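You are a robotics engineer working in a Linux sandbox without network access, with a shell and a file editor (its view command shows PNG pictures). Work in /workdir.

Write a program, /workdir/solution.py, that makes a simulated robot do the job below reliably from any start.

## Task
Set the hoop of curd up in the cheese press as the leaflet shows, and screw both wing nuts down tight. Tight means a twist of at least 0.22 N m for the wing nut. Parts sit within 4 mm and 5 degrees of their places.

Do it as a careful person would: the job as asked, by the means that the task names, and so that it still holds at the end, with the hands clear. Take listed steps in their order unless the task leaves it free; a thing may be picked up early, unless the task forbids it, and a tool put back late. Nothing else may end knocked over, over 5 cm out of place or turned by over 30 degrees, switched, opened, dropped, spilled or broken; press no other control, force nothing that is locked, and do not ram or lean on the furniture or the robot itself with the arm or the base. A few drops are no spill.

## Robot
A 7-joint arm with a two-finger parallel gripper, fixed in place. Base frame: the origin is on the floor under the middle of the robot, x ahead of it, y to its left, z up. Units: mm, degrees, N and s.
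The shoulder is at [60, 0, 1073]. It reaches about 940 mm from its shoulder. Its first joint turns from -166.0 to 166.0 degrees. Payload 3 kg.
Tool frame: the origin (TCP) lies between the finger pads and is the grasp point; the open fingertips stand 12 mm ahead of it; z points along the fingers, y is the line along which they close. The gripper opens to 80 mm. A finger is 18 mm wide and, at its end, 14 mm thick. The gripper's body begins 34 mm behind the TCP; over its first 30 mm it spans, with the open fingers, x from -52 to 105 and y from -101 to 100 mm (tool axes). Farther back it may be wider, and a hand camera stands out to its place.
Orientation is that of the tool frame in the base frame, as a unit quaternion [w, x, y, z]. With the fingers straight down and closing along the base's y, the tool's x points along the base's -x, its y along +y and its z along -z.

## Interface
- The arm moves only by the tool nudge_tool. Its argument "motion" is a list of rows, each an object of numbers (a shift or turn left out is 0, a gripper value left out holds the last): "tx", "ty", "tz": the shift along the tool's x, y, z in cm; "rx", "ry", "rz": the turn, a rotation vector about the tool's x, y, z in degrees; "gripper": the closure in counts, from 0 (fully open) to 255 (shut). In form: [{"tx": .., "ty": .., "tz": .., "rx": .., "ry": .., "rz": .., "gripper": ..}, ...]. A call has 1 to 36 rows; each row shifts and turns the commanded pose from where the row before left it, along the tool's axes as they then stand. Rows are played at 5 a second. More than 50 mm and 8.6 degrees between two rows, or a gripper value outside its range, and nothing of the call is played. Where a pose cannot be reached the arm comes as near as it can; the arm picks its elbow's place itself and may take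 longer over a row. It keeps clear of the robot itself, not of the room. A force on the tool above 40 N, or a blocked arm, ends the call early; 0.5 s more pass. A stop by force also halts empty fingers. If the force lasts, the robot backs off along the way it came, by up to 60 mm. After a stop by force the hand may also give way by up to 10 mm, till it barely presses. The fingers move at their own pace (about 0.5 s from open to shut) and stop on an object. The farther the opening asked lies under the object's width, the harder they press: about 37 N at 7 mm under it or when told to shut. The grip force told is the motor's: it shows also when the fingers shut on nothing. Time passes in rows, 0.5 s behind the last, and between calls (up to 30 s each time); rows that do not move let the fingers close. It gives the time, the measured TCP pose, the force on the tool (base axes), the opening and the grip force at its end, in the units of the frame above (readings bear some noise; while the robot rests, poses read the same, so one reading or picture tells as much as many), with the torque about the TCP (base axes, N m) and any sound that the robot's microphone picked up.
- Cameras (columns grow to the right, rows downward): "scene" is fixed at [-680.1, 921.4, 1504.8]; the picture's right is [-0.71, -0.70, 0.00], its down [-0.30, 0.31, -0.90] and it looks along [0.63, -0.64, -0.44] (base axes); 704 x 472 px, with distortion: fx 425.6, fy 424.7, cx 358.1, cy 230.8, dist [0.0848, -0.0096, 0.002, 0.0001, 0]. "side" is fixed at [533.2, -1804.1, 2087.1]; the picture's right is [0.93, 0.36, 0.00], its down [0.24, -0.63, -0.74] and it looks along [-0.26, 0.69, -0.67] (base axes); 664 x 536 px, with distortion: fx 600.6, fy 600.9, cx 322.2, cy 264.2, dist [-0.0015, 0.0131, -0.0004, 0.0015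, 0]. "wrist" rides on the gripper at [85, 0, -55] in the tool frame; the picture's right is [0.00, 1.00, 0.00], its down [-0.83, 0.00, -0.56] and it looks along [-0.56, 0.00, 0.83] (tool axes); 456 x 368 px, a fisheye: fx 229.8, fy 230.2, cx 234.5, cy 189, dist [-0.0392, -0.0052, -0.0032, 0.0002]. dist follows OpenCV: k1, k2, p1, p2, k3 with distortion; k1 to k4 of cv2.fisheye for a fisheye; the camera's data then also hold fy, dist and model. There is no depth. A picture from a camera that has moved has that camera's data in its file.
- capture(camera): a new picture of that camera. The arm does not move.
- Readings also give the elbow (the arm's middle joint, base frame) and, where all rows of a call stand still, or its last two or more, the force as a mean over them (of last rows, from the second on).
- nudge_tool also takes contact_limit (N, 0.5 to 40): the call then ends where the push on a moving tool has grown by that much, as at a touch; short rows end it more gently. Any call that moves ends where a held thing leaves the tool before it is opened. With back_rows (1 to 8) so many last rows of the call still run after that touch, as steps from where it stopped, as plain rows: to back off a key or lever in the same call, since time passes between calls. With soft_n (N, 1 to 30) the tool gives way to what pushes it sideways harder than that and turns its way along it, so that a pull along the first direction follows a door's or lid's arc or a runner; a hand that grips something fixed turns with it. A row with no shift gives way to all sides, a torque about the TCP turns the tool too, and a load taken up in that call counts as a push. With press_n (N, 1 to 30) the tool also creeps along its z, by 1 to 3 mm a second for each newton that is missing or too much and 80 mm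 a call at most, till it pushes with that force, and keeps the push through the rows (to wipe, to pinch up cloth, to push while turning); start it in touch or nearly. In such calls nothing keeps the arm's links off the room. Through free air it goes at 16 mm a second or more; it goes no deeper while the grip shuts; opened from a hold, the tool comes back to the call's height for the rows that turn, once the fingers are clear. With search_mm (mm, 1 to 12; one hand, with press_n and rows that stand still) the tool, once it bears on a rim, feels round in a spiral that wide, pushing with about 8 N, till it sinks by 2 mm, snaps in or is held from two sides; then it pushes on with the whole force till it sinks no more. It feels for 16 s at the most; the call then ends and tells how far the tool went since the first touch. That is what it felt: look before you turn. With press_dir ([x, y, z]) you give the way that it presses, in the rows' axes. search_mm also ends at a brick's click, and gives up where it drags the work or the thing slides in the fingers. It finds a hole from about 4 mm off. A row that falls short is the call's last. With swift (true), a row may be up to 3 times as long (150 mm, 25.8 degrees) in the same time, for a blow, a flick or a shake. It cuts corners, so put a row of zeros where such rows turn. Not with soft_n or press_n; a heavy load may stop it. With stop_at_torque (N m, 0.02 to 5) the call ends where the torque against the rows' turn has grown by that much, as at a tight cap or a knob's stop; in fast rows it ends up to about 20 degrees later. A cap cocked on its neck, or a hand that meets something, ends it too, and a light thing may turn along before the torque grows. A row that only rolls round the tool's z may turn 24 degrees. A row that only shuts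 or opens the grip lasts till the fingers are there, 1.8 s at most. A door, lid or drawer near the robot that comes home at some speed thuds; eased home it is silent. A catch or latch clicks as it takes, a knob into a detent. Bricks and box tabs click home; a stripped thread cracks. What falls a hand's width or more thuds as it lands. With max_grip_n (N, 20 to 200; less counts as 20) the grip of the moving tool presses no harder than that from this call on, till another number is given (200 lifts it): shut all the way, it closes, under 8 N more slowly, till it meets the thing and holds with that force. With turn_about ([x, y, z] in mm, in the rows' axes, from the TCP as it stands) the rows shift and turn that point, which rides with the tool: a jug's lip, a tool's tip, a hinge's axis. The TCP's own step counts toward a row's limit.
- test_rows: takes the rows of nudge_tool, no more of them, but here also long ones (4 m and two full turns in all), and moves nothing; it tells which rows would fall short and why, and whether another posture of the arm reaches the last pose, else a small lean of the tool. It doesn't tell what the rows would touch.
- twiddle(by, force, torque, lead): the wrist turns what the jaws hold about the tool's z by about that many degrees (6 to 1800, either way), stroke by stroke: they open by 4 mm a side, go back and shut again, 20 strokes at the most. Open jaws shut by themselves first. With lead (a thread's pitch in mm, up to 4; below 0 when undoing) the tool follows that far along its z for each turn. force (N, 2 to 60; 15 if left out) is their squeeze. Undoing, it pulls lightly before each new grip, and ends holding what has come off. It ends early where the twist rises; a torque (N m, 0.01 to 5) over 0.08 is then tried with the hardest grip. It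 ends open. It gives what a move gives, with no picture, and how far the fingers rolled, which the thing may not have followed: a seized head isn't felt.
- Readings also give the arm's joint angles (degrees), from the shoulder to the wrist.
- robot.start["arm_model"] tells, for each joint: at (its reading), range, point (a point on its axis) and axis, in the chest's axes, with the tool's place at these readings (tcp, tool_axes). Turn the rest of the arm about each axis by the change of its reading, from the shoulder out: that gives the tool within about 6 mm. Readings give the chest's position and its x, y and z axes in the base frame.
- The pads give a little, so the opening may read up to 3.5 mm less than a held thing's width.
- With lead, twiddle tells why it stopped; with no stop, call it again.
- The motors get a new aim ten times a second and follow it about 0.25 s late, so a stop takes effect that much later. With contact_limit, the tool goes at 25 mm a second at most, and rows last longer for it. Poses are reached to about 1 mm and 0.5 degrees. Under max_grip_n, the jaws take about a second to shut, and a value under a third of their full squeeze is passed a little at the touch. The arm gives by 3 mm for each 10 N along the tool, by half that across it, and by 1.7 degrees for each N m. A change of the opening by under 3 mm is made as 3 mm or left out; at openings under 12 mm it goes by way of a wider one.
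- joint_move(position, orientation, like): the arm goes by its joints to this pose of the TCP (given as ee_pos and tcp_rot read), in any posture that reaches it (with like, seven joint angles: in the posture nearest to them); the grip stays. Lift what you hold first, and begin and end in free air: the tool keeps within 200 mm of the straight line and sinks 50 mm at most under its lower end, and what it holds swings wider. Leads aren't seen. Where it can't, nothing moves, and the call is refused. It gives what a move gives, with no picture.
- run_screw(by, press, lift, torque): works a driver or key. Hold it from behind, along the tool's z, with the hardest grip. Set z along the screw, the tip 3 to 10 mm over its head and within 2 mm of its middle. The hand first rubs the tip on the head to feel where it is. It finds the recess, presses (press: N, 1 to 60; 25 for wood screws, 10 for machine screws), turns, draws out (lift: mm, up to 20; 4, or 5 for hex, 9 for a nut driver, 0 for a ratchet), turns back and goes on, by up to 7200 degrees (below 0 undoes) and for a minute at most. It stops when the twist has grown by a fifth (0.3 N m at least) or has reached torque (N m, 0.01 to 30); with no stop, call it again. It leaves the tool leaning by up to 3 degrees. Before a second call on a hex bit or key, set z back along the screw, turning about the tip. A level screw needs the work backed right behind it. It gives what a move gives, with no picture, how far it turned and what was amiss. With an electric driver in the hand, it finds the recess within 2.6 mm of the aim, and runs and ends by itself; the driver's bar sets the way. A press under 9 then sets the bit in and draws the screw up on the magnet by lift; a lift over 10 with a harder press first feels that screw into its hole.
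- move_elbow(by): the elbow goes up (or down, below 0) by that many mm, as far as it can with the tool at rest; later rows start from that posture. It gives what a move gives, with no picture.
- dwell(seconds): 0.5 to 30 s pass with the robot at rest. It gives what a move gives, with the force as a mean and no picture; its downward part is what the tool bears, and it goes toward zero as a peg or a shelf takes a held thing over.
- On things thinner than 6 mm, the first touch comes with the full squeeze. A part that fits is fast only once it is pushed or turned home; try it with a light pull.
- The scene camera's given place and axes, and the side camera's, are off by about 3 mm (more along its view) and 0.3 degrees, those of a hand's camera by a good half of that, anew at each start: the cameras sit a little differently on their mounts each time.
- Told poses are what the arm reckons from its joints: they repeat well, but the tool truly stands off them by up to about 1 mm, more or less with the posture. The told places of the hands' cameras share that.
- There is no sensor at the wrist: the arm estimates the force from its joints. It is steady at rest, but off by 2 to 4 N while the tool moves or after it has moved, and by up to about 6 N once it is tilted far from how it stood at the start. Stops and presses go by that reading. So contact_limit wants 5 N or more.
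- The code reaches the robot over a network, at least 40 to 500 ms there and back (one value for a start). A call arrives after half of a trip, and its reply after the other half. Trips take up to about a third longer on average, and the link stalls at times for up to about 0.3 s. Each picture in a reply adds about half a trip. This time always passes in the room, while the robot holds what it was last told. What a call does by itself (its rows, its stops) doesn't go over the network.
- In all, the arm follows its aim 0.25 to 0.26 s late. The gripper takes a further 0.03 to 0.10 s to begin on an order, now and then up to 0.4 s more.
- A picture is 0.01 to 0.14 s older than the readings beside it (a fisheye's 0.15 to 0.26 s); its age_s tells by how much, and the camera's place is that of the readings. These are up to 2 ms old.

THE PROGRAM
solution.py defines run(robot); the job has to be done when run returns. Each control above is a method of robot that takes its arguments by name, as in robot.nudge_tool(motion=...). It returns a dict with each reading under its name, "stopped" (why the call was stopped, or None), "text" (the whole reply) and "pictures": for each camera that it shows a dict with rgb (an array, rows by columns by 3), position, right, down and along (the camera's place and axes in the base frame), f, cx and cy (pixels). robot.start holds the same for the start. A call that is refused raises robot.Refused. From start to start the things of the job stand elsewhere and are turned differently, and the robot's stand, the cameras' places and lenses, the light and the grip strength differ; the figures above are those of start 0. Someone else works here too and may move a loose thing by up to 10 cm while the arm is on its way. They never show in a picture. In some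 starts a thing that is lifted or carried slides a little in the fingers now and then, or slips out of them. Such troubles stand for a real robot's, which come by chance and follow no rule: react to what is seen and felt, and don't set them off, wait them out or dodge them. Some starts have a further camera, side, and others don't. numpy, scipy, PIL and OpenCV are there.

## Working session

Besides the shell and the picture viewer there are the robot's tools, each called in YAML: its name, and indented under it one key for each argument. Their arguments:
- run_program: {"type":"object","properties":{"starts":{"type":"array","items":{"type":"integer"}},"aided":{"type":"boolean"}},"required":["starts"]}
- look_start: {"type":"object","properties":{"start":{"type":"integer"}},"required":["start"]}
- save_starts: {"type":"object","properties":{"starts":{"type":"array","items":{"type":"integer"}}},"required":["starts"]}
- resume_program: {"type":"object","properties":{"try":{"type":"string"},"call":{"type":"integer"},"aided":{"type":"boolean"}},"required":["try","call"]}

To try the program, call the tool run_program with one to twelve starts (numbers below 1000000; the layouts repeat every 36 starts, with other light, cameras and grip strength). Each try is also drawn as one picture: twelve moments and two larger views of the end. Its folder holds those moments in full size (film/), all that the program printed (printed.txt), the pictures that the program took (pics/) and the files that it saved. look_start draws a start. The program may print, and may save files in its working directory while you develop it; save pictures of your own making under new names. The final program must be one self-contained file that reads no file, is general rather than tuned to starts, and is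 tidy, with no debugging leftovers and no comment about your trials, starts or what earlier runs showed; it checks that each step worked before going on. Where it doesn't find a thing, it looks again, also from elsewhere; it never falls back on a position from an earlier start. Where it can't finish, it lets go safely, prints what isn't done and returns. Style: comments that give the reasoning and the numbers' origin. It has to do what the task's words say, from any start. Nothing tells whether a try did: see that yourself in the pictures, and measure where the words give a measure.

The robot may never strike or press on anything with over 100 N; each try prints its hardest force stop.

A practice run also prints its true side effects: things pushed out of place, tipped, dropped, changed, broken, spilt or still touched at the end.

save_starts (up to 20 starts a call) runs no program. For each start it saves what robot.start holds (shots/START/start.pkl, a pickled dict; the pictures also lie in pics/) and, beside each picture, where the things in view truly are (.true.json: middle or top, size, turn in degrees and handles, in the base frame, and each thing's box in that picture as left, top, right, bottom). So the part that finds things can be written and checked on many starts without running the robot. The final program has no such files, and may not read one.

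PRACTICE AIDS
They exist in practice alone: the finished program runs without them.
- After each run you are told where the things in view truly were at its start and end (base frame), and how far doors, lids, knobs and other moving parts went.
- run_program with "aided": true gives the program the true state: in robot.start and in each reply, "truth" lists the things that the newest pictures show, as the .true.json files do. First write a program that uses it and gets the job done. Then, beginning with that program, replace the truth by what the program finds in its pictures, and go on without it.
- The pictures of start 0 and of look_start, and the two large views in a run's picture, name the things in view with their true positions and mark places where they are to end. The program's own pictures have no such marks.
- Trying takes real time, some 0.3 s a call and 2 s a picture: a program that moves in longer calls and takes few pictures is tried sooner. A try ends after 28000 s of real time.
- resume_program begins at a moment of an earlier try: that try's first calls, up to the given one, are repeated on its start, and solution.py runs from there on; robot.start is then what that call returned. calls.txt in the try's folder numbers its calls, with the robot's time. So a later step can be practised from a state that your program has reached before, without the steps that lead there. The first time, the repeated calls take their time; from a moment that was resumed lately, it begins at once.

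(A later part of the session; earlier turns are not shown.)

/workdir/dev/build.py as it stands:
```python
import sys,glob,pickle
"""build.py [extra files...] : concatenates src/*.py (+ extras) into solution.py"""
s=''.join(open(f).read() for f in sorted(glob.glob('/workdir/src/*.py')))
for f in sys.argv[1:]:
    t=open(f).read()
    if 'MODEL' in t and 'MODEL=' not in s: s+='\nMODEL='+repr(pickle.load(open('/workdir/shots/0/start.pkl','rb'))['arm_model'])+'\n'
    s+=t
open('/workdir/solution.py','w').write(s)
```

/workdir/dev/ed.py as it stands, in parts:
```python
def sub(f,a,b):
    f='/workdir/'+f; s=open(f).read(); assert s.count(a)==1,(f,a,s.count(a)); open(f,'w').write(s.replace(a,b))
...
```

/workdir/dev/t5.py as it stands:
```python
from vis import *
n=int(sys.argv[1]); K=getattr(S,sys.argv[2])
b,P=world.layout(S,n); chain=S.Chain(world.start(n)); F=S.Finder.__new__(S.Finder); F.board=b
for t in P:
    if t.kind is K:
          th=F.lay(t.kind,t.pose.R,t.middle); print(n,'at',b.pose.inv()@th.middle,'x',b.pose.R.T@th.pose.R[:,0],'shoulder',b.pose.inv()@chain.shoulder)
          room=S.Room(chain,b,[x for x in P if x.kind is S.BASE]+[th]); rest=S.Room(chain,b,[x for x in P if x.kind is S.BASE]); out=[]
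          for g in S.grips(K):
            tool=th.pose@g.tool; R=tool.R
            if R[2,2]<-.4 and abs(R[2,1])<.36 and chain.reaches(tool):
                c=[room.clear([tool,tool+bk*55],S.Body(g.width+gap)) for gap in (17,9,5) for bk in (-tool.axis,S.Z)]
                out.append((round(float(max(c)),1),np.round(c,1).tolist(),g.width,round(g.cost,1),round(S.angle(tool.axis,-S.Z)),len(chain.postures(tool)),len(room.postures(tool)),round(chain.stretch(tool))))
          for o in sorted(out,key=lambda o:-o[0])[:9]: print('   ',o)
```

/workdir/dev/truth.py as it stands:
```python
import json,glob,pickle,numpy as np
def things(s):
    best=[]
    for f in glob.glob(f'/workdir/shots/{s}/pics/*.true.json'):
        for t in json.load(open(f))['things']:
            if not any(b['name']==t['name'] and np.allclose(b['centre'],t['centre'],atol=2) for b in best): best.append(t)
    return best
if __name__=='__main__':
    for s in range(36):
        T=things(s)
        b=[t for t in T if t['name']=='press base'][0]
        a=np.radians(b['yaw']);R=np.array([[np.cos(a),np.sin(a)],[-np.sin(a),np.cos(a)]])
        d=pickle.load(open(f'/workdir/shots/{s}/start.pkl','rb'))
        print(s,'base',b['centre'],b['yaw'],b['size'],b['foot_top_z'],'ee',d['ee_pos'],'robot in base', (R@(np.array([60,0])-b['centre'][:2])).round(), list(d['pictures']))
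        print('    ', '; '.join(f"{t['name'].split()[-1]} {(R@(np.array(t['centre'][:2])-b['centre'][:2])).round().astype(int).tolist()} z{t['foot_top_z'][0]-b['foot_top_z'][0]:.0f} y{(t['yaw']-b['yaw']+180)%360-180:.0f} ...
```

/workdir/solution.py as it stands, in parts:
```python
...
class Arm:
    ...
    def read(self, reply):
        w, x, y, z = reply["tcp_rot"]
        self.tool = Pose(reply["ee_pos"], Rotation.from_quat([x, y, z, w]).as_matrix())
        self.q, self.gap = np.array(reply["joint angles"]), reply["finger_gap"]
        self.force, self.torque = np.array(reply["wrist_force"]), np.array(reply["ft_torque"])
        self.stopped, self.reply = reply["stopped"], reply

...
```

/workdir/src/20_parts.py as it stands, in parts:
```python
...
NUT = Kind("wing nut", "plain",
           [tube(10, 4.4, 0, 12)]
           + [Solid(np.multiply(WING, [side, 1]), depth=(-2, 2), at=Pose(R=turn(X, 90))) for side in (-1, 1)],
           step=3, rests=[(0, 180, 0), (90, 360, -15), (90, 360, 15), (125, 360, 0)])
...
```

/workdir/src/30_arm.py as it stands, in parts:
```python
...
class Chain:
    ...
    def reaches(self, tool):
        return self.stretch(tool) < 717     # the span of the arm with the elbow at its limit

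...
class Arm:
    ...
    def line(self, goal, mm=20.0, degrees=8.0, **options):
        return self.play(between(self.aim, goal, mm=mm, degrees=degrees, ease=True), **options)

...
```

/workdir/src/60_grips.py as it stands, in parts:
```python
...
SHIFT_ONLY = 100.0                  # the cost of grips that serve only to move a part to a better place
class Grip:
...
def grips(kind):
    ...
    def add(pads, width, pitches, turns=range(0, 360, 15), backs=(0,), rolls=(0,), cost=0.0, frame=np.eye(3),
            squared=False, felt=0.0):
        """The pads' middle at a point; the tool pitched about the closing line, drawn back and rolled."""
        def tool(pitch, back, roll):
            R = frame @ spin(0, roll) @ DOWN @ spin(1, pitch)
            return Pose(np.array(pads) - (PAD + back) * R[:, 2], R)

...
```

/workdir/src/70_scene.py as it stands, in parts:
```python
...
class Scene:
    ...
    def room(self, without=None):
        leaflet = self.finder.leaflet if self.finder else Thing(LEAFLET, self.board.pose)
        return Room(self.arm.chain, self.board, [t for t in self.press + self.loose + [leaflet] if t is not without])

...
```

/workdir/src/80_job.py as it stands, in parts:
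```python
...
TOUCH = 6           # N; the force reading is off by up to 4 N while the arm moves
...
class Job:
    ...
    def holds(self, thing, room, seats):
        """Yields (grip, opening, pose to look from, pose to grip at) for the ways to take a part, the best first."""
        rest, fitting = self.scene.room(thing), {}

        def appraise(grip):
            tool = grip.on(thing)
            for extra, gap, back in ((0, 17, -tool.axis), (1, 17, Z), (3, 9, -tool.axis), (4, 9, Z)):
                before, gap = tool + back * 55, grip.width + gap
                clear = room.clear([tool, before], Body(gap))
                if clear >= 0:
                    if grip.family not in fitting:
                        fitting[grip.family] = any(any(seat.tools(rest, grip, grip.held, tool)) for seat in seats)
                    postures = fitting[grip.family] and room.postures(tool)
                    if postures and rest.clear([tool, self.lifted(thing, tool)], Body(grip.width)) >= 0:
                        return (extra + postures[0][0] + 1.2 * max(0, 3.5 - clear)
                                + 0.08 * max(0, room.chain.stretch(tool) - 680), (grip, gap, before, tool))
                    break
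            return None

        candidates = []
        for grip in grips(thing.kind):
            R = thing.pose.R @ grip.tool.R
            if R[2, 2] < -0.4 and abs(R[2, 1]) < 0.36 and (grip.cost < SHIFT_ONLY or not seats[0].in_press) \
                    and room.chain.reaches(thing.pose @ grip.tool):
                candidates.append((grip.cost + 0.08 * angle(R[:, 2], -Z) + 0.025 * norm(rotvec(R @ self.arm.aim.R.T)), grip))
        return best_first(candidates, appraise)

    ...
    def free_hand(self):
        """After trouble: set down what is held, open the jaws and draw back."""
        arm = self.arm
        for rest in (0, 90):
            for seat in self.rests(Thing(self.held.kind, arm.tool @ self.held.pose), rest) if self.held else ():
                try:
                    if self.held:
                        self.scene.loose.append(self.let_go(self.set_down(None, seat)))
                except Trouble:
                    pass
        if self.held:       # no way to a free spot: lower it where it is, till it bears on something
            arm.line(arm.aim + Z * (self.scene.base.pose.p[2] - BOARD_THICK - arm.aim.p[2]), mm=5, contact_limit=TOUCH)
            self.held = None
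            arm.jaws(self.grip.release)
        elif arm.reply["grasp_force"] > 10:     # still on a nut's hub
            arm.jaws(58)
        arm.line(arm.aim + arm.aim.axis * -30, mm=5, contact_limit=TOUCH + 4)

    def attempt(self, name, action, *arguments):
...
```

```bash
cd /workdir; sed -n 1,202p src/58_find.py; cat dev/world.py; cat dev/t4.py
```

```text
# ---------------------------------------------------------------- finding the parts

SURE, LIKELY = 0.5, 0.2     # scores of Finder.judge: true parts get 0.4 to 0.85, clutter seldom over 0.3


def grid(*spans):
    """Rows of all combinations of the values in the spans."""
    return np.array(np.meshgrid(*spans, indexing="ij"), float).reshape(len(spans), -1).T


def steps(reach, step):
    return np.arange(-int(reach / step), int(reach / step) + 1) * step


def nearest(thing, pose):
    """Of the poses in which a part looks as it does, the one nearest to the given pose."""
    alike = []
    for end in [Pose()] + [Pose(Z * thing.kind.height, spin(0, 180))] * (thing.kind in (SPRING, COLLAR, BAR)):
        about_axis = twist((thing.pose @ end).R.T @ pose.R)
        alike.append(thing.pose @ end @ Pose(R=spin(2, 180 * round(about_axis / 180) if thing.kind in (BAR, NUT) else about_axis)))
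    return min(alike, key=lambda p: norm(p.gap_to(pose)[3:]))


class Finder:
    """Finds loose parts on and round the board."""

    CELL = 2.5      # mm per cell of the map that colours are gathered in

    def __init__(self, board, views):
        self.board = board
        self.phantoms = []      # finds that a closer look didn't bear out
        mat = board.pose @ grid(steps(300, 10), steps(120, 10), [0])
        seen = np.vstack([sample(v.chroma, v.project(mat[v.shows(mat, [])])) for v in views])
        warmth = seen[:, 0] - seen[:, 1]
        low, high = np.percentile(warmth, [10, 55])     # wood is warmer than the mat, the cup cooler
        self.white = np.median(seen[(warmth > low) & (warmth < high), :2], 0) + [0.11, -0.06]
        self.leaflet = self.find_leaflet(views)

    def find_leaflet(self, views):
        """It is white on white, but full of print: take the stretch of its width that holds most edges."""
        xs = steps(420, 4)
        points = self.board.pose @ SHEET @ grid(xs, np.arange(10, 130, 4), [0])
        shown = np.array([v.shows(points, []) for v in views])
        edges = shown * np.array([sample(v.lines.max(0), v.project(points)) for v in views])
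        edges, shown = (a.sum(0).reshape(len(xs), -1).sum(1) for a in (edges, shown))
        x = max(steps(140, 4), key=lambda x: (edges / (shown + 1))[np.abs(xs - x) < 210].sum())
        return Thing(LEAFLET, self.board.pose @ Pose(X * x))

    def ground(self, points):
        """Height of the board or the table under the points."""
        q = self.board.pose.inv() @ points
        return self.board.pose.p[2] - BOARD_THICK * ((np.abs(q[..., 0]) > 330) | (np.abs(q[..., 1]) > 150))

    def lay(self, kind, R, place):
        """The part, turned by R, at rest with its middle over the place; it leans if the board's edge is under it."""
        def heights(R):
            points = place + (kind.skin - kind.middle) @ R.T
            ground = self.ground(points)
            return points[:, 2] - ground, ground > self.board.pose.p[2] - 1

        local = self.board.pose.inv() @ place
        outward = self.board.pose.R @ (np.sign(local) * [abs(local[0]) > 330, abs(local[1]) > 150, 0])
        room, over_board = heights(R)
        if outward.any() and over_board.any() and not (kind is SPRING and R[2, 2] > 0.9):
            for _ in range(20):
                if not over_board.any() or over_board.all() or room[over_board].min() >= room[~over_board].min() - 0.3:
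                    break
                R = turn(np.cross(Z, outward), 1.5) @ R
                room, over_board = heights(R)
        on_peg = kind is COLLAR and min(norm(local[:2] - peg) for peg in PEGS[:2]) < 9
        return Thing(kind, Pose(place - R @ kind.middle + Z * (12.0 * on_peg - room.min()), R))

    def on_table(self, points):
        """The top ends 50 mm before the board and 70 mm beside it; the leaflet closes off the back."""
        x, y, _ = np.moveaxis(self.board.pose.inv() @ points, -1, 0)
        before_leaflet = np.abs((self.leaflet.pose.inv() @ points)[..., 0]) < 215
        return (np.abs(x) < 396) & (y > -196) & (y < np.where(before_leaflet, 175, 290))

    def spots(self, kind, views, others):
        """Places where the kind's colour gathers, the likeliest first, and how far off they may be."""
        cell = 60.0 if kind in (PAN, HOOP) else self.CELL      # white on white: try everywhere
        xs, ys = steps(420, cell), steps(260, cell) + 40
        cells = (self.board.pose @ grid(xs, ys, [0])).reshape(len(xs), len(ys), 3)
        cells[..., 2] = self.ground(cells) + min(kind.height / 2, 45 if kind is HOOP else 20)
        if cell != self.CELL:
            return cells[self.on_table(cells)], 0.6 * cell
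        votes, counts = np.zeros((2,) + cells.shape[:2], np.float32)
        for view in views:
            at = view.project(cells)
            like = sample(view.likeness(kind.colour, self.white), at)
            if kind is NUT:     # on the white top it shows only by its shading
                light = np.clip(sample(view.chroma, at)[..., 2] * 45, 0, 255).astype(np.uint8)
                like = like * ramp(cv2.absdiff(light, cv2.medianBlur(light, 17)) / 45, 0.04, 0.2)
            if kind is FOLLOWER:    # the board's narrow rim is of the same wood
                like = cv2.morphologyEx(like, cv2.MORPH_OPEN, np.ones((9, 9)))
            weight = sample(view.usable * (1 - view.mask(others + view.hand + [Thing(PEG_SET, self.board.pose)] * (kind is NUT), 2)), at) \
                * (300 / np.linalg.norm(cells - view.eye.p, axis=2)) ** 4
            votes, counts = votes + like * weight, counts + weight
        votes, size = self.on_table(cells) * votes / (counts + 0.05), (14 if kind is NUT else kind.radius) / cell
        score = blur(votes, 0.5 * size) - 0.7 * blur(votes, 1.3 * size)
        peaks = (score == cv2.dilate(score, np.ones((int(size) * 2 + 1,) * 2))) & (score > max(0.015, 0.1 * score.max()))
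        return cells[peaks][np.argsort(-score[peaks])], 6 + 0.35 * kind.radius

    def judge(self, views, thing, others):
        """From 0 to 1: how well edges and colour bear the thing out."""
        kind, (edges, count) = thing.kind, agreement(views, thing, others)
        some = slice(None, None, len(kind.skin) // 250 + 1)
        normals = kind.normals[some] @ thing.pose.R.T
        points = thing.pose @ kind.skin[some] + 0.6 * normals
        inside = shown = whole = spill = 1e-6
        for view in views:
            like, mask = view.likeness(kind.colour, self.white), view.mask([thing])
            pixels = np.maximum((unit(view.eye.p - points) * normals).sum(1), 0) * view.bare().shows(points, [thing])
            pixels *= (mask * view.usable).sum() / (pixels.sum() + 1e-6)    # of the picture, for each point
            whole += pixels.sum()
            pixels *= view.shows(points, others)
            inside, shown = inside + pixels @ sample(like, view.project(points)), shown + pixels.sum()
            if kind.colour != "plain":      # the colour has to end where the part does
                round_it = view.mask([thing], int(1 + 1200 / norm(thing.middle - view.eye.p))) - mask
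                spill += (like * round_it * view.usable * (1 - view.mask(others + view.hand, 1))).sum()
        colour = ramp(inside / (shown + spill), 0.1, 0.5 if kind.colour == "plain" else 0.9)
        return edges * (0.4 + 0.6 * colour) * ramp(count, 5, 25) * ramp(shown / whole, 0.1, 0.5 if kind is NUT else 0.2)

    def refine(self, views, thing, others, spans=(3.0, 1.5)):
        """Fit a resting part. It is held level unless it may lean on the board's edge, where a slim one would topple."""
        ground = self.ground(thing.pose @ (thing.kind.skin * [1.05, 1.05, 1]))
        height, tilt = 0.4, 3.0 if thing.kind is NUT and thing.tilt > 45 else 0.1
        if np.ptp(ground) > 1 and (thing.tilt > 1 or thing.kind.radius > 30):
            height, tilt = 3.0, 5.0
        fit(views, [Mover([thing], (5, 5, height, tilt, tilt, 8))], others, spans)

    @staticmethod
    def find_socket(views, block, others):
        """Turn the block end for end if its faces say so: the socket is far darker than the ring round it."""
        circle = spin(2, np.arange(0, 360, 15)) @ X
        disc, ring = (np.vstack([r * circle for r in radii]) for radii in ((4, 7, 10), (16, 18.5)))
        vote = 0.0
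        for view, (z, side) in itertools.product(views, ((-0.6, -1), (BLOCK.height + 0.6, 1))):
            facing = side * unit(view.eye.p - block.middle) @ block.pose.axis
            inner, outer = (block.pose @ (points + z * Z) for points in (disc, ring))
            if facing > 0.45 and view.shows(np.vstack([inner, outer]), others).mean() > 0.9:
                inner, outer = (sample(view.chroma, view.project(points))[:, 2] for points in (inner, outer))
                vote += side * np.clip(np.median(outer) - np.percentile(inner, 25) - 0.2, -0.15, 0.15)
        if vote > 0.05:
            block.pose = block.pose @ Pose(Z * BLOCK.height, spin(1, 180))

    def guesses(self, kind, place, views, others, reach):
        """(score, turn, place, views) for the ways to lie that meet most edges within reach of a place."""
        views = sorted((v for v in views if v.shows(place[None], others)[0] or len(views) == 1 and v.frames(place)),
                       key=lambda v: norm(place - v.eye.p))[:2]
        step = max(1.5, reach / 13)
        moves = grid(steps(reach, step), steps(reach, step), [0], [0], [0], steps(6, 3) if kind.radius > 60 else [0])
        guesses = []
        for tilt, period, roll in kind.rests if views else ():
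            found = []
            for yaw in range(0, period or 1, 15):
                R = turn(Z, yaw) @ turn(X, tilt) @ turn(Z, roll)
                thing = self.lay(kind, R, place)
                things = [thing]
                if kind.radius > 30 and not period and np.ptp(self.ground(place + grid(*[[-70, 70]] * 2, [0]))) > 1:
                    # Near the board's edge it may as well stand level on the board or on the table.
                    things += [Thing(kind, Pose(level(place) + Z * (self.board.pose.p[2] - drop))) for drop in (0, BOARD_THICK)]
                for thing in things:
                    move, score = slide(views, Mover([thing], 1), moves, others)
                    found.append((score, turn(Z, move[5]) @ R, place + move[:3], views))
            guesses += sorted(found, key=lambda f: -f[0])[:3]
        return guesses

    def confirm(self, kind, guesses, others):
        """The guesses' best pose after fitting, and its score."""
        fitted = [(0.0, 0.0, None)]
        for score, R, place, views in guesses:
            if score > 0.7 * max(g[0] for g in guesses):
                move, _ = slide(views, Mover([self.lay(kind, R, place)], 1), grid(*[steps(9, 1.5)] * 2, *[[0]] * 4), others)
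                thing = self.lay(kind, R, place + move[:3])
                self.refine(views, thing, others)
                if self.on_table(thing.middle) and not any(thing.overlaps(o) for o in others):
                    # Of two poses that fit alike the one that explains more wins: so the block's socket counts.
                    score = self.judge(views, thing, others) \
                        - 0.15 * sum(p.kind is kind and norm(p.middle - thing.middle) < 20 for p in self.phantoms)
                    fitted.append(((score - LIKELY) * np.sqrt(agreement(views, thing, others)[1]), score, thing))
        return max(fitted, key=lambda f: f[0])[1:]

    def search(self, kind, count, views, others, around=None):
        """Up to count (score, part) of a kind that aren't among the others; with around, within 150 mm of there."""
        spots, reach = self.spots(kind, views, others)
        if around is not None:
            spots = [around] + [p for p in spots if norm(level(p - around)) < 150]
        if kind is NUT:     # its faint edges would lose against those of its neighbours
            views = [v.without(others + [self.board]) for v in views]
        guesses = (self.guesses(kind, p, views, others, reach + 4 * (kind is NUT)) for p in spots)
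        if kind in (PAN, HOOP):
            guesses = sorted(guesses, key=lambda gs: -max([g[0] for g in gs], default=0))
        found = []
        for group in itertools.islice(guesses, count + 4):
            found = sorted(found + [self.confirm(kind, group, others)], key=lambda f: -f[0])
            found = [f for i, f in enumerate(found) if f[0] > LIKELY and all(norm(f[1].middle - g[1].middle) > 15 for g in found[:i])]
            if sum(score > SURE for score, _ in found) >= count:
                break
        return found[:count]
"""True layouts as Things (needs the solution's namespace as S)."""
import json,glob,pickle,numpy as np
from truth import things
NAMES={'press base':'BASE','drip pan':'PAN','drain cup':'CUP','cheese hoop':'HOOP','follower disc':'FOLLOWER','pusher block':'BLOCK','cross bar':'BAR','press spring':'SPRING','brass collar':'COLLAR','wing nut':'NUT'}
def convert(S,t):
    k=getattr(S,NAMES[t['name']]); c=np.array(t['centre'],float); R=S.turn(S.Z,t['yaw'])
    if t['tilt']>60:
        R=R@(S.turn(S.X,90)) if k is not S.BLOCK else R@S.turn(S.Z,180)@S.turn(S.X,90)
    elif t['tilt']>2 and 'handles' in t:
        R=S.turn(np.cross(S.Z,S.level(np.array(t['handles'][0])-c)+1e-3),t['tilt'])@R
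    elif t['tilt']<=2: c[2]=t['foot_top_z'][0]+k.height/2
    return S.Thing(k,S.Pose(c-R@k.middle,R))
def layout(S,s):
    T=things(s%36); parts=[convert(S,t) for t in T if t['name'] in NAMES]
    c=sorted([t.pose.p for t in parts if t.kind is S.COLLAR],key=lambda p:p[0]*.0-p[1]); yaw=-90 if s%36==24 else -45
    board=S.Pose([*((c[0]+c[1])/2)[:2],752],S.turn(S.Z,yaw))@S.Pose((-177.5,35,0))
    for t in parts:     # a follower on the board's edge leans away from the board
        if t.kind is S.FOLLOWER and t.tilt>2:
            q=board.inv()@t.middle; out=np.array([np.sign(q[0])*(abs(q[0])>300),np.sign(q[1])*(abs(q[1])>120),0.])
            m=t.middle; R=S.turn(np.cross(S.Z,board.R@out),t.tilt); t.pose=S.Pose(m-R@t.kind.middle,R)
    return S.Thing(S.BOARD,board),parts
def start(s): return pickle.load(open(f'/workdir/shots/{s}/start.pkl','rb'))
from vis import *
ims=[]
for n in map(int,sys.argv[1:]):
    b,P=world.layout(S,n); im=np.full((330,600,3),255,np.uint8); B=b.pose.inv()
    def uv(p): q=B@p; return np.c_[(q[...,0]+200)*1.0,(190+25-q[...,1]*1.0)*0.8].astype(np.int32)*1
    def uv(p): q=np.atleast_2d(B@p); return np.c_[(q[:,0]+100)*1.2,(200-q[:,1])*1.2*0.68].astype(np.int32)
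    im=np.full((480,600,3),255,np.uint8)
    def uv(p): q=np.atleast_2d(B@p); return np.c_[(q[:,0]+100)*1.2,(200-q[:,1])*1.2].astype(np.int32)
    cv2.polylines(im,[uv(b.pose@np.array([(-330,-150,0),(330,-150,0),(330,150,0),(-330,150,0)]))],True,(0,0,0))
    cv2.polylines(im,[uv(b.pose@np.array([(-295,163,0),(208,163,0),(208,300,0)]))],False,(0,160,0))
    for u in uv(b.pose@S.PEG_SET.skin): cv2.circle(im,tuple(u),0,(0,140,255))
    for t in P:
        c={S.SPRING:(0,0,255),S.NUT:(255,0,0),S.BASE:(30,60,120),S.COLLAR:(0,200,200)}.get(t.kind,(200,200,200))
        for u in uv(t.pose@t.kind.skin): cv2.circle(im,tuple(u),0,c)
        if t.kind in(S.SPRING,S.NUT): print(n,t.kind.name,(B@t.middle).round(),round(t.tilt),'dist',round(S.norm(S.level(t.middle-[60,0,0]))))
    sh=B@np.array([60,0,1073.]); label(im,f'{n} shoulder {sh.round()}'); ims.append(im)
sheet(ims,w=3)
```

```bash
cd /workdir/dev; export OMP_NUM_THREADS=1 OPENBLAS_NUM_THREADS=1; python3 t4.py 27 31 30; python3 t5.py 27 NUT; python3 t5.py 31 NUT
```

```text
27 spring [274. 174.  -3.] 90 dist 843
27 spring [ 345. -106.    3.] 0 dist 685
27 wing nut [ 201. -100.   12.] 0 dist 582
27 wing nut [350. 124.  -0.] 0 dist 849
31 spring [ 107. -176.   -3.] 90 dist 511
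31 spring [ 211. -107.   15.] 0 dist 624
31 wing nut [360.  -3.  -0.] 0 dist 796
31 wing nut [256.   6.  12.] 0 dist 744
30 spring [   7. -175.   -3.] 90 dist 522
30 spring [349. -61.   3.] 0 dist 782
30 wing nut [350.  -2.  -0.] 0 dist 830
30 wing nut [233. -98.  12.] 0 dist 685
27 at [ 200.83 -100.05   11.65] x [1. 0. 0.] shoulder [-195.15 -527.15  320.9 ]
    (7.7, [7.7, 7.7, 3.7, 3.7, 1.7, 1.7], 46, 108.1, 20, 18, 18, 462)
    (7.7, [7.7, 7.7, 3.7, 3.7, 1.7, 1.7], 46, 108.1, 20, 6, 4, 559)
    (7.7, [7.7, 7.7, 3.7, 3.7, 1.7, 1.7], 46, 107.3, 10, 16, 16, 480)
    (7.7, [7.7, 7.7, 3.7, 3.7, 1.7, 1.7], 46, 107.3, 10, 6, 4, 529)
    (7.7, [7.7, 7.7, 3.7, 3.7, 1.7, 1.7], 46, 105.0, 0, 14, 14, 503)
    (7.7, [7.7, 7.7, 3.7, 3.7, 1.7, 1.7], 46, 105.0, 0, 7, 7, 503)
    (7.7, [7.7, 7.7, 3.7, 3.7, 1.7, 1.7], 46, 106.5, 0, 14, 14, 503)
    (7.7, [7.7, 7.7, 3.7, 3.7, 1.7, 1.7], 46, 106.5, 0, 7, 7, 503)
    (7.7, [7.7, 7.7, 3.7, 3.7, 1.7, 1.7], 46, 107.3, 10, 13, 11, 529)
27 at [350.03 124.1   -0.35] x [ 0.62 -0.79  0.  ] shoulder [-195.15 -527.15  320.9 ]
    (-3.4, [-3.4, -3.4, -3.4, -3.4, -3.4, -3.4], 46, 108.1, 20, 6, 4, 710)
    (-3.4, [-3.4, -3.4, -3.4, -3.4, -3.4, -3.4], 46, 108.1, 20, 6, 4, 710)
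    (-4.3, [-7.2, -7.2, -7.2, -7.2, -4.3, -4.3], 46, 107.4, 30, 10, 5, 692)
    (-4.3, [-7.2, -7.2, -7.2, -7.2, -4.3, -4.3], 46, 107.4, 30, 10, 5, 692)
    (-4.6, [-4.6, -4.6, -4.6, -4.6, -4.6, -4.6], 46, 108.9, 30, 10, 5, 690)
    (-4.6, [-4.6, -4.6, -4.6, -4.6, -4.6, -4.6], 46, 108.9, 30, 10, 5, 690)
    (-6.3, [-6.3, -6.3, -6.3, -6.3, -6.3, -6.3], 46, 106.6, 20, 6, 4, 711)
    (-6.3, [-6.3, -6.3, -6.3, -6.3, -6.3, -6.3], 46, 106.6, 20, 6, 4, 711)
31 at [359.58  -2.83  -0.35] x [-0.8  0.6  0. ] shoulder [-132.71 -627.91  321.  ]
    (4.0, [1.8, 1.8, 4.0, 4.0, 2.0, 2.0], 19.6, 101.5, 0, 2, 2, 716)
    (4.0, [1.8, 1.8, 4.0, 4.0, 2.0, 2.0], 19.6, 101.5, 0, 2, 2, 716)
    (3.4, [1.5, 1.5, 3.4, 3.4, 2.0, 2.0], 19.6, 102.3, 10, 2, 2, 716)
    (3.4, [1.5, 1.5, 3.4, 3.4, 2.0, 2.0], 19.6, 102.3, 10, 2, 2, 716)
    (2.0, [1.8, 1.8, 2.0, 2.0, 2.0, 2.0], 19.6, 0.0, 0, 2, 2, 716)
    (2.0, [1.8, 1.8, 2.0, 2.0, 2.0, 2.0], 19.6, 0.0, 0, 2, 2, 716)
    (2.0, [1.8, 1.8, 2.0, 2.0, 2.0, 2.0], 19.6, 100.0, 0, 2, 2, 716)
    (2.0, [1.8, 1.8, 2.0, 2.0, 2.0, 2.0], 19.6, 100.0, 0, 2, 2, 716)
    (0.5, [0.5, 0.5, 0.5, 0.5, 0.5, 0.5], 19.6, 100.8, 10, 1, 1, 717)
31 at [255.64   6.37  11.65] x [ 0.47 -0.88  0.  ] shoulder [-132.71 -627.91  321.  ]
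    (7.7, [7.7, 7.7, 3.7, 3.7, 1.7, 1.7], 46, 108.1, 20, 13, 10, 611)
    (7.7, [7.7, 7.7, 3.7, 3.7, 1.7, 1.7], 46, 107.3, 10, 11, 8, 634)
    (7.7, [7.7, 7.7, 3.7, 3.7, 1.7, 1.7], 46, 107.3, 10, 8, 8, 694)
    (7.7, [7.7, 7.7, 3.7, 3.7, 1.7, 1.7], 46, 105.0, 0, 9, 7, 662)
    (7.7, [7.7, 7.7, 3.7, 3.7, 1.7, 1.7], 46, 105.0, 0, 9, 7, 662)
    (7.7, [7.7, 7.7, 3.7, 3.7, 1.7, 1.7], 46, 106.5, 0, 9, 7, 662)
    (7.7, [7.7, 7.7, 3.7, 3.7, 1.7, 1.7], 46, 106.5, 0, 9, 7, 662)
    (7.7, [7.7, 7.7, 3.7, 3.7, 1.7, 1.7], 46, 107.3, 10, 8, 8, 694)
    (7.7, [7.7, 7.7, 3.7, 3.7, 1.7, 1.7], 46, 107.3, 10, 11, 8, 634)
```

View /workdir/view/a.png

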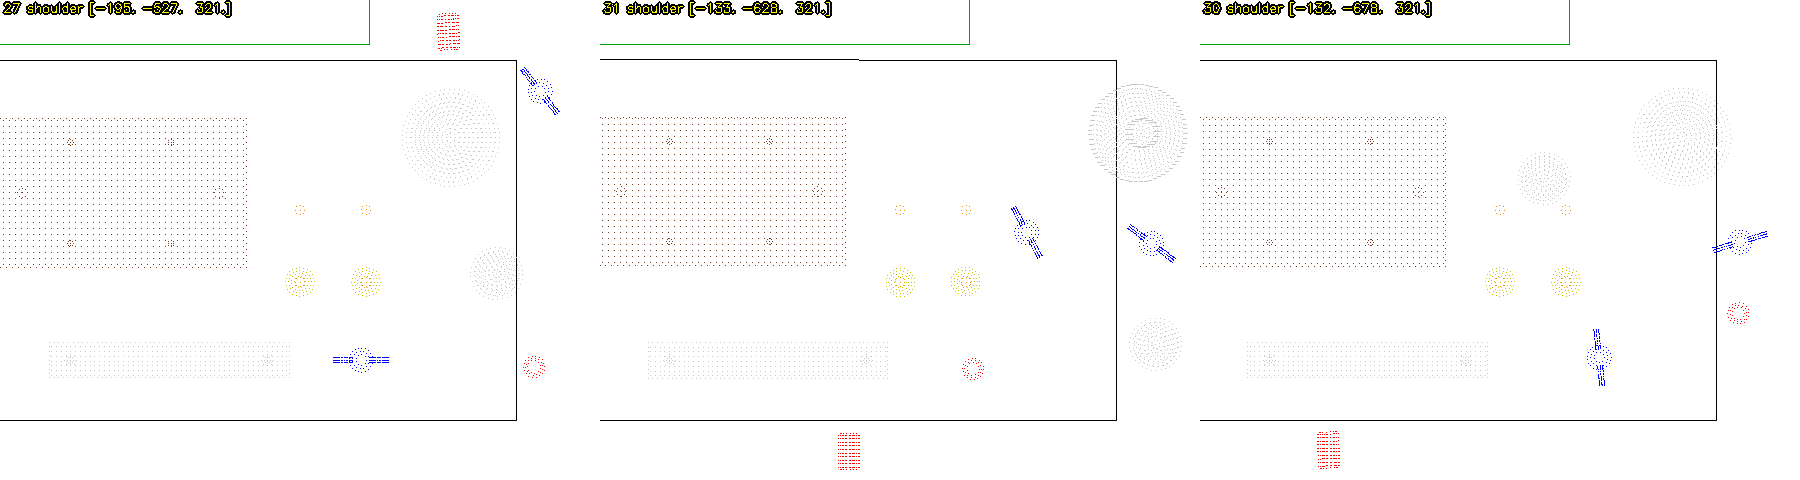

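```bash
cd /workdir; for r in 018_start63 027_start96; do echo == $r; grep -n -A8 "only an upright hand" runs/$r/solution.py; done; diff <(sed -n '/def holds/,/def decide/p' runs/027_start96/solution.py) <(sed -n '/def holds/,/def decide/p' src/80_job.py); diff <(sed -n '/^class Room/,/^class Grip/p' runs/027_start96/solution.py | sed -n '1,/def clear/p') <(sed -n '/^class Room/,/def clear/p' src/40_room.py); diff <(sed -n '/^def grips/,/^def best_first/p' runs/027_start96/solution.py) <(sed -n '/^def grips/,/^def best_first/p' src/60_grips.py)
```

```text
== 018_start63
1184:    else:                   # only an upright hand on the hub can turn the nut
1185-        add((0, 0, 10.5), 19.6, (0,), turns=(0, 180))
1186-        add((0, 0, 10.5), 19.6, range(-50, 51, 10), turns=(0, 180), backs=(0, 3), cost=SHIFT_ONLY)
1187-        add((0, 0, 17), 46, range(-50, 51, 10), turns=(90, 270), backs=(0, 3, 6, 7.5), cost=SHIFT_ONLY + 5)  # by the wings' tips
1188-        for side, over in itertools.product((-1, 1), (1.8, 2.6, 3.4)):      # it lies rolled, one tip 4 mm off the ground
1189-            add((side * over, 0, 18), 46, side * np.array([45, 55, 65]), turns=(75, 105, 255, 285), cost=SHIFT_ONLY + 10 + over)
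1190-    return found
1191-
1192-
== 027_start96
1206:    else:                   # only an upright hand on the hub can turn the nut
1207-        add((0, 0, 10.5), 19.6, (0,), turns=(0, 180))
1208-        add((0, 0, 10.5), 19.6, range(-50, 51, 10), turns=(0, 180), backs=(0, 3), cost=SHIFT_ONLY)
1209-        add((0, 0, 17), 46, range(-50, 51, 10), turns=(90, 270), backs=(0, 3, 6, 7.5), cost=SHIFT_ONLY + 5)  # by the wings' tips
1210-        for side, over in itertools.product((-1, 1), (1.8, 2.6, 3.4)):      # it lies rolled, one tip 4 mm off the ground
1211-            add((side * over, 0, 18), 46, side * np.array([45, 55, 65]), turns=(75, 105, 255, 285), cost=SHIFT_ONLY + 10 + over)
1212-    return found
1213-
1214-
6c6
<             tool = thing.pose @ grip.tool
---
>             tool = grip.on(thing)
7c7
<         cloud = np.vstack([board.pose @ np.vstack([rim, PEG_SET.skin, LEAFLET.skin])] + [t.pose @ t.kind.skin for t in things])
---
>         cloud = np.vstack([board.pose @ np.vstack([rim, PEG_SET.skin])] + [t.pose @ t.kind.skin for t in things])
115a116,117
>         if self.hand_room(legs[0], body) < 0:
>             return None
5c5,6
<     def add(pads, width, pitches, turns=range(0, 360, 15), backs=(0,), rolls=(0,), cost=0.0, frame=np.eye(3), squared=False):
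---
>     def add(pads, width, pitches, turns=range(0, 360, 15), backs=(0,), rolls=(0,), cost=0.0, frame=np.eye(3),
>             squared=False, felt=0.0):
14c15
<             found.extend(Grip(end @ Pose(R=spin(2, a)) @ at, (Pose(R=spin(2, a)) @ held).inv(), width, price, family)
---
>             found.extend(Grip(end @ Pose(R=spin(2, a)) @ at, (Pose(R=spin(2, a)) @ held).inv(), width, price, family, felt)
44,46c45,49
<         add((0, 0, 17), 46, range(-50, 51, 10), turns=(90, 270), backs=(0, 3, 6, 7.5), cost=SHIFT_ONLY + 5)  # by the wings' tips
<         for side, over in itertools.product((-1, 1), (1.8, 2.6, 3.4)):      # it lies rolled, one tip 4 mm off the ground
<             add((side * over, 0, 18), 46, side * np.array([45, 55, 65]), turns=(75, 105, 255, 285), cost=SHIFT_ONLY + 10 + over)
---
>         add((0, 0, 17), 46, range(-30, 31, 10), turns=(90, 270), backs=(0, 3), cost=SHIFT_ONLY + 5)     # by the wings' tips
>         # Lying, it has a tip on the ground, and only fingers that stand square on that catch it.
>         for pitch, back, price in ((90, -2, 0), (80, -0.5, 3), (125, 3, 0), (115, 4.5, 3)):
>             add((0, 0, 17.5), 46, (-pitch, pitch), turns=(75, 90, 105, 255, 270, 285), backs=(back,), cost=SHIFT_ONLY + price,
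>                 felt=3)
```

```bash
cd /workdir/dev; cat > _a.py <<'E'
from ed import *
sub('60_grips.py','''        add((0, 0, 17), 46, range(-30, 31, 10), turns=(90, 270), backs=(0, 3), cost=SHIFT_ONLY + 5)     # by the wings' tips
''','''        # By the wings' tips; drawn back, a finger stays over the board's edge when the nut stands beside it.
        add((0, 0, 17), 46, range(-50, 51, 10), turns=(90, 270), backs=(0, 3, 6, 7.5), cost=SHIFT_ONLY + 5)
''')
sub('80_job.py','''        candidates = []
        for grip in grips(thing.kind):
            R = thing.pose.R @ grip.tool.R
            if R[2, 2] < -0.4 and abs(R[2, 1]) < 0.36 and (grip.cost < SHIFT_ONLY or not seats[0].in_press) \\
                    and room.chain.reaches(thing.pose @ grip.tool):
''','''        candidates, flat = [], thing.kind is NUT and thing.tilt > 45
        for grip in grips(thing.kind):
            R = thing.pose.R @ grip.tool.R
            suits = bool(grip.felt) == flat and (grip.cost < SHIFT_ONLY or not seats[0].in_press)
            if suits and R[2, 2] < -0.4 and abs(R[2, 1]) < 0.36 and room.chain.reaches(thing.pose @ grip.tool):
''')
E
cat ed.py; python3 _a.py; cd ..; python3 dev/build.py; cd dev; export OMP_NUM_THREADS=1 OPENBLAS_NUM_THREADS=1; (timeout 560 python3 fake.py 27 31 1 4 5 6 7 8 9 10 12 13 14 15 16 17 18 19 22 > /tmp/f1.txt 2>&1 & timeout 560 python3 fake.py 23 25 26 29 32 34 35 11 21 24 63 67 99 103 135 139 47 57 60 > /tmp/f2.txt 2>&1; wait); cat /tmp/f1.txt /tmp/f2.txt
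```

```text
def sub(f,a,b):
    f='/workdir/'+f; s=open(f).read(); assert s.count(a)==1,(f,a,s.count(a)); open(f,'w').write(s.replace(a,b))
def between(f,a,b,new):
    """replace from the start of marker a up to (not including) marker b"""
    f='/workdir/'+f; s=open(f).read(); assert s.count(a)==1,(a,s.count(a)); i=s.index(a); j=s.index(b,i+1); open(f,'w').write(s[:i]+new+s[j:])
wing nut: no way to grip the wing nut
wing nut: no way to grip the wing nut
wing nut: no way to grip the wing nut
27 FAILED sim445 cpu17 bar>MAT:0/0 bar:14/14 spri_L:40/130 JM NOGRIP NOGRIP SURVEY NOGRIP NOGRIP SURVEY NOGRIP NOGRIP SURVEY
wing nut: no way to grip the wing nut
wing nut: no way to grip the wing nut
wing nut: no way to grip the wing nut
31 FAILED sim515 cpu14 foll:35/40 JM JM bar>MAT:0/0 bar:14/14 NOGRIP JM INSP3 NOGRIP JM INSP3 NOGRIP SURVEY NOGRIP INSP3 NOGRIP SURVEY NOGRIP INSP3 NOGRIP SURVEY
1 ok sim531 cpu9 foll:40/40 JM bar>MAT:0/0 bar:14/14 spri:20/20 JM
4 ok sim517 cpu10 pan:12/12[4s] JM bar>MAT:0/0 bar:14/14 JM JM
5 ok sim522 cpu9 bar>MAT:0/0 bar:14/14 spri:14/14 JM
6 ok sim537 cpu8 foll:30/40 JM bar>MAT:0/0 bar:14/14 JM JM
7 ok sim509 cpu33 bar:14/14 spri:20/20[26s] JM JM
8 ok sim511 cpu12 cup:0/0[3s] bar>MAT:0/0 bar:14/14 spri:30/30[3s]
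9 ok sim550 cpu6 bar>MAT:0/0 bar:14/14 nut>MAT:0/0 JM JM
10 ok sim528 cpu8 bar>MAT:0/0 bar:14/14 spri_L:30/120 JM
12 ok sim509 cpu6 bar>MAT:0/0 bar:14/14 spri:20/20
13 ok sim562 cpu11 cup:0/0[3s] foll:25/40 JM bar>MAT:0/0 bar:14/14 nut>MAT:20/20 JM JM
14 ok sim541 cpu23 bar>MAT:0/0 bar:14/14 spri:30/30[18s] nut>MAT:0/0
15 ok sim526 cpu10 cup:0/0[3s] foll:17/20 bar>MAT:0/0 bar:14/14 spri:30/30 spri:20/20 JM JM
16 ok sim538 cpu10 bar>MAT:0/0 bar:14/14 JM JM
wing nut: no way to grip the wing nut
wing nut: no way to grip the wing nut
17 ASSERT ('unreachable', array([ 13.4 ,  73.12, -17.87,  36.05,  17.94,  72.47, -42.52])) 11 ['test', 'work', 'attempt', 'free_hand', 'line', 'play', 'nudge_tool'] sim402 cpu8 bar>MAT:0/0 bar:14/14 JM NOGRIP NOGRIP SURVEY NOGRIP NOGRIP
18 ok sim537 cpu7 bar>MAT:0/0 bar:14/14 spri:30/30 JM nut>MAT:0/0
19 ok sim547 cpu8 cup:0/0[3s] bar>MAT:0/0 bar:14/14 spri:20/20 nut>MAT:0/0
22 ok sim567 cpu11 bar>MAT:0/0 bar:14/14 spri_L:0/90[5s] nut>MAT:0/0 JM JM JM
23 ok sim512 cpu7 bar>MAT:0/0 bar:14/14
25 ok sim526 cpu14 cup:0/0[3s] bar>MAT:0/0 bar:14/14 JM spri_L:0/90[5s]
26 ok sim526 cpu11 cup:0/0[3s] foll:36/40 JM bar>MAT:0/0 bar:14/14 spri:20/20 JM JM
29 ok sim577 cpu15 foll>MAT:42/50 JM bar>MAT:0/0 JM bar:14/14 spri:40/40[7s] spri:40/40 JM JM
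32 ok sim523 cpu9 bar>MAT:0/0 bar:14/14 spri_L:0/90[3s]
34 ok sim535 cpu11 foll:18/20 bar>MAT:0/0 bar:14/14 spri_L:0/90[5s] JM JM JM
35 ok sim570 cpu9 foll:40/40 JM bar>MAT:0/0 bar:14/14 nut>MAT:30/30 JM
11 ok sim599 cpu18 bar>MAT:0/0 bar:14/14 spri:40/40[9s] spri:30/30 nut>MAT:10/10 JM JM nut_L>MAT:0/90 INSP3 nut_L>MAT:0/90
21 ok sim551 cpu7 bar>MAT:0/0 bar:14/14 nut_L>MAT:0/90 INSP3 nut_L>MAT:0/90
24 ok sim567 cpu7 JM bar>MAT:0/0 bar:14/14 spri:20/20 nut_L>MAT:0/90 INSP3 nut_L>MAT:0/90 JM
wing nut: no way to grip the wing nut
wing nut: no way to grip the wing nut
wing nut: no way to grip the wing nut
63 FAILED sim445 cpu17 bar>MAT:0/0 bar:14/14 spri_L:40/130 JM NOGRIP NOGRIP SURVEY NOGRIP NOGRIP SURVEY NOGRIP NOGRIP SURVEY
wing nut: no way to grip the wing nut
wing nut: no way to grip the wing nut
wing nut: no way to grip the wing nut
67 FAILED sim515 cpu18 foll:35/40 JM JM JM bar>MAT:0/0 bar:14/14 spri_L:0/90[3s] JM NOGRIP INSP3 NOGRIP INSP3 NOGRIP SURVEY NOGRIP INSP3 NOGRIP SURVEY NOGRIP INSP3 NOGRIP SURVEY
wing nut: no way to grip the wing nut
wing nut: no way to grip the wing nut
wing nut: no way to grip the wing nut
99 FAILED sim440 cpu22 (moved spring [203. 113.]) bar>MAT:0/0 bar:14/14 spri_L:10/80[3s] JM NOGRIP NOGRIP SURVEY NOGRIP NOGRIP SURVEY NOGRIP NOGRIP SURVEY
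follower: no way to bring the follower to its place
103 ok sim577 cpu9 (moved wing nut [278. -57.]) foll:42/50 SURVEY JM bar>MAT:0/0 bar:14/14 JM
wing nut: no way to grip the wing nut
wing nut: no way to grip the wing nut
wing nut: no way to grip the wing nut
135 FAILED sim422 cpu18 (moved spring [353. -24.]) cup:0/0[3s] bar>MAT:0/0 bar:14/14 spri_L:40/130 NOGRIP NOGRIP SURVEY NOGRIP NOGRIP SURVEY NOGRIP NOGRIP SURVEY
wing nut: no way to grip the wing nut
wing nut: no way to grip the wing nut
wing nut: no way to grip the wing nut
139 FAILED sim514 cpu18 foll:42/50 bar>MAT:0/0 bar:14/14 spri_L:0/90[3s] JM coll:0/0[3s] NOGRIP INSP3 NOGRIP INSP3 NOGRIP SURVEY NOGRIP INSP3 NOGRIP SURVEY NOGRIP INSP3 NOGRIP SURVEY
47 ok sim599 cpu13 bar>MAT:0/0 bar:14/14 spri:40/40[3s] spri:40/40 JM nut>MAT:10/10 JM JM nut_L>MAT:0/90 INSP3 nut_L>MAT:0/90
57 ok sim558 cpu8 bar>MAT:0/0 bar:14/14 nut_L>MAT:0/90 INSP3 nut_L>MAT:0/90
60 ok sim553 cpu6 JM bar>MAT:0/0 bar:14/14 spri:20/20 nut_L>MAT:0/90 INSP3 nut_L>MAT:0/90Traceback (most recent call last):
  File "/workdir/dev/_a.py", line 2, in <module>
    sub('60_grips.py','''        add((0, 0, 17), 46, range(-30, 31, 10), turns=(90, 270), backs=(0, 3), cost=SHIFT_ONLY + 5)     # by the wings' tips
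    ~~~^^^^^^^^^^^^^^^^^^^^^^^^^^^^^^^^^^^^^^^^^^^^^^^^^^^^^^^^^^^^^^^^^^^^^^^^^^^^^^^^^^^^^^^^^^^^^^^^^^^^^^^^^^^^^^^^^^^^^^^^^^^^^^^^^^^^^^^^^^^^^^
    ''','''        # By the wings' tips; drawn back, a finger stays over the board's edge when the nut stands beside it.
    ^^^^^^^^^^^^^^^^^^^^^^^^^^^^^^^^^^^^^^^^^^^^^^^^^^^^^^^^^^^^^^^^^^^^^^^^^^^^^^^^^^^^^^^^^^^^^^^^^^^^^^^^^^^^^^^^^^^^
            add((0, 0, 17), 46, range(-50, 51, 10), turns=(90, 270), backs=(0, 3, 6, 7.5), cost=SHIFT_ONLY + 5)
            ^^^^^^^^^^^^^^^^^^^^^^^^^^^^^^^^^^^^^^^^^^^^^^^^^^^^^^^^^^^^^^^^^^^^^^^^^^^^^^^^^^^^^^^^^^^^^^^^^^^
    ''')
    ^^^^
  File "/workdir/dev/ed.py", line 2, in sub
    f='/workdir/'+f; s=open(f).read(); assert s.count(a)==1,(f,a,s.count(a)); open(f,'w').write(s.replace(a,b))
                       ~~~~^^^
FileNotFoundError: [Errno 2] No such file or directory: '/workdir/60_grips.py'
```

```bash
cd /workdir/dev; sed -i "s/sub('60_grips.py'/sub('src\/60_grips.py'/; s/sub('80_job.py'/sub('src\/80_job.py'/" _a.py; cat >> _a.py <<'E'
sub('src/80_job.py','''        arm.line(arm.aim + arm.aim.axis * -30, mm=5, contact_limit=TOUCH + 4)
''','''        if arm.chain.reaches(arm.aim + arm.aim.axis * -30):
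            arm.line(arm.aim + arm.aim.axis * -30, mm=5, contact_limit=TOUCH + 4)
''')
E
python3 _a.py && cd .. && python3 dev/build.py && cd dev; export OMP_NUM_THREADS=1 OPENBLAS_NUM_THREADS=1; (timeout 560 python3 fake.py 27 31 17 53 89 125 9 11 13 14 18 > /tmp/f1.txt 2>&1 & timeout 560 python3 fake.py 63 67 99 103 135 139 21 24 35 33 2 > /tmp/f2.txt 2>&1; wait); cat /tmp/f1.txt /tmp/f2.txt
```

```text
27 ok sim583 cpu8 bar>MAT:0/0 bar:14/14 spri_L:40/130 JM nut>MAT:20/20 JM JM
31 ok sim565 cpu10 foll:35/40 JM JM bar>MAT:0/0 bar:14/14 nut>MAT:10/10 JM
17 ok sim544 cpu5 bar>MAT:0/0 bar:14/14 JM nut>MAT:20/20 JM
53 ok sim557 cpu7 bar>MAT:0/0 bar:14/14 JM nut>MAT:20/20 JM
89 ok sim561 cpu7 (moved wing nut [326. 180.]) bar>MAT:0/0 bar:14/14 JM nut>MAT:40/40 JM JM JM
wing nut: no way to grip the wing nut
wing nut: no way to grip the wing nut
wing nut: no way to grip the wing nut
125 FAILED sim417 cpu14 (moved wing nut [351. 193.]) bar>MAT:0/0 bar:14/14 JM NOGRIP NOGRIP SURVEY NOGRIP NOGRIP SURVEY NOGRIP NOGRIP SURVEY
9 ok sim550 cpu5 bar>MAT:0/0 bar:14/14 nut>MAT:0/0 JM JM
11 ok sim599 cpu18 bar>MAT:0/0 bar:14/14 spri:40/40[8s] spri:30/30 nut>MAT:10/10 JM JM nut_L>MAT:0/90 INSP3 nut_L>MAT:0/90
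13 ok sim562 cpu12 cup:0/0[3s] foll:25/40 JM bar>MAT:0/0 bar:14/14 nut>MAT:20/20 JM JM
14 ok sim541 cpu28 bar>MAT:0/0 bar:14/14 spri:30/30[22s] nut>MAT:0/0
18 ok sim537 cpu8 bar>MAT:0/0 bar:14/14 spri:30/30 JM nut>MAT:0/0
63 ok sim584 cpu8 bar>MAT:0/0 bar:14/14 spri_L:40/130 JM nut>MAT:20/20 JM JM
67 ok sim574 cpu13 foll:35/40 JM JM JM bar>MAT:0/0 bar:14/14 spri_L:0/90[3s] JM nut>MAT:10/10 JM
99 ok sim581 cpu12 (moved spring [203. 113.]) bar>MAT:0/0 bar:14/14 spri_L:10/80[3s] JM nut>MAT:20/20 JM JM JM
follower: no way to bring the follower to its place
103 ok sim577 cpu9 (moved wing nut [278. -57.]) foll:42/50 SURVEY JM bar>MAT:0/0 bar:14/14 JM
135 ok sim553 cpu8 (moved spring [353. -24.]) cup:0/0[3s] bar>MAT:0/0 bar:14/14 spri_L:40/130 nut>MAT:20/20 JM
139 ok sim573 cpu15 foll:42/50 bar>MAT:0/0 bar:14/14 spri_L:0/90[3s] JM coll:0/0[3s] nut>MAT:10/10 JM
21 ok sim551 cpu7 bar>MAT:0/0 bar:14/14 nut_L>MAT:0/90 INSP3 nut_L>MAT:0/90
24 ok sim567 cpu8 JM bar>MAT:0/0 bar:14/14 spri:20/20 nut_L>MAT:0/90 INSP3 nut_L>MAT:0/90 JM
35 ok sim570 cpu10 foll:40/40 JM bar>MAT:0/0 bar:14/14 nut>MAT:30/30 JM
33 ok sim599 cpu25 bloc_L>MAT:33/120 INSP3 bloc_L>MAT:33/120 bloc_L:50/40 INSP3 bloc_L:50/40 bar>MAT:0/0 bar:14/14 spri:30/30[5s] nut>MAT:30/30[8s]
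2 ok sim584 cpu14 foll>MAT:44/50 JM JM bar>MAT:0/0 bar:14/14 JM spri_L:0/90[6s] nut>MAT:0/0
```

```bash
cd /workdir; python3 dev/build.py dev/log.py; python3 -c "import ast;ast.parse(open('solution.py').read())"
```

```text
(no output)
```

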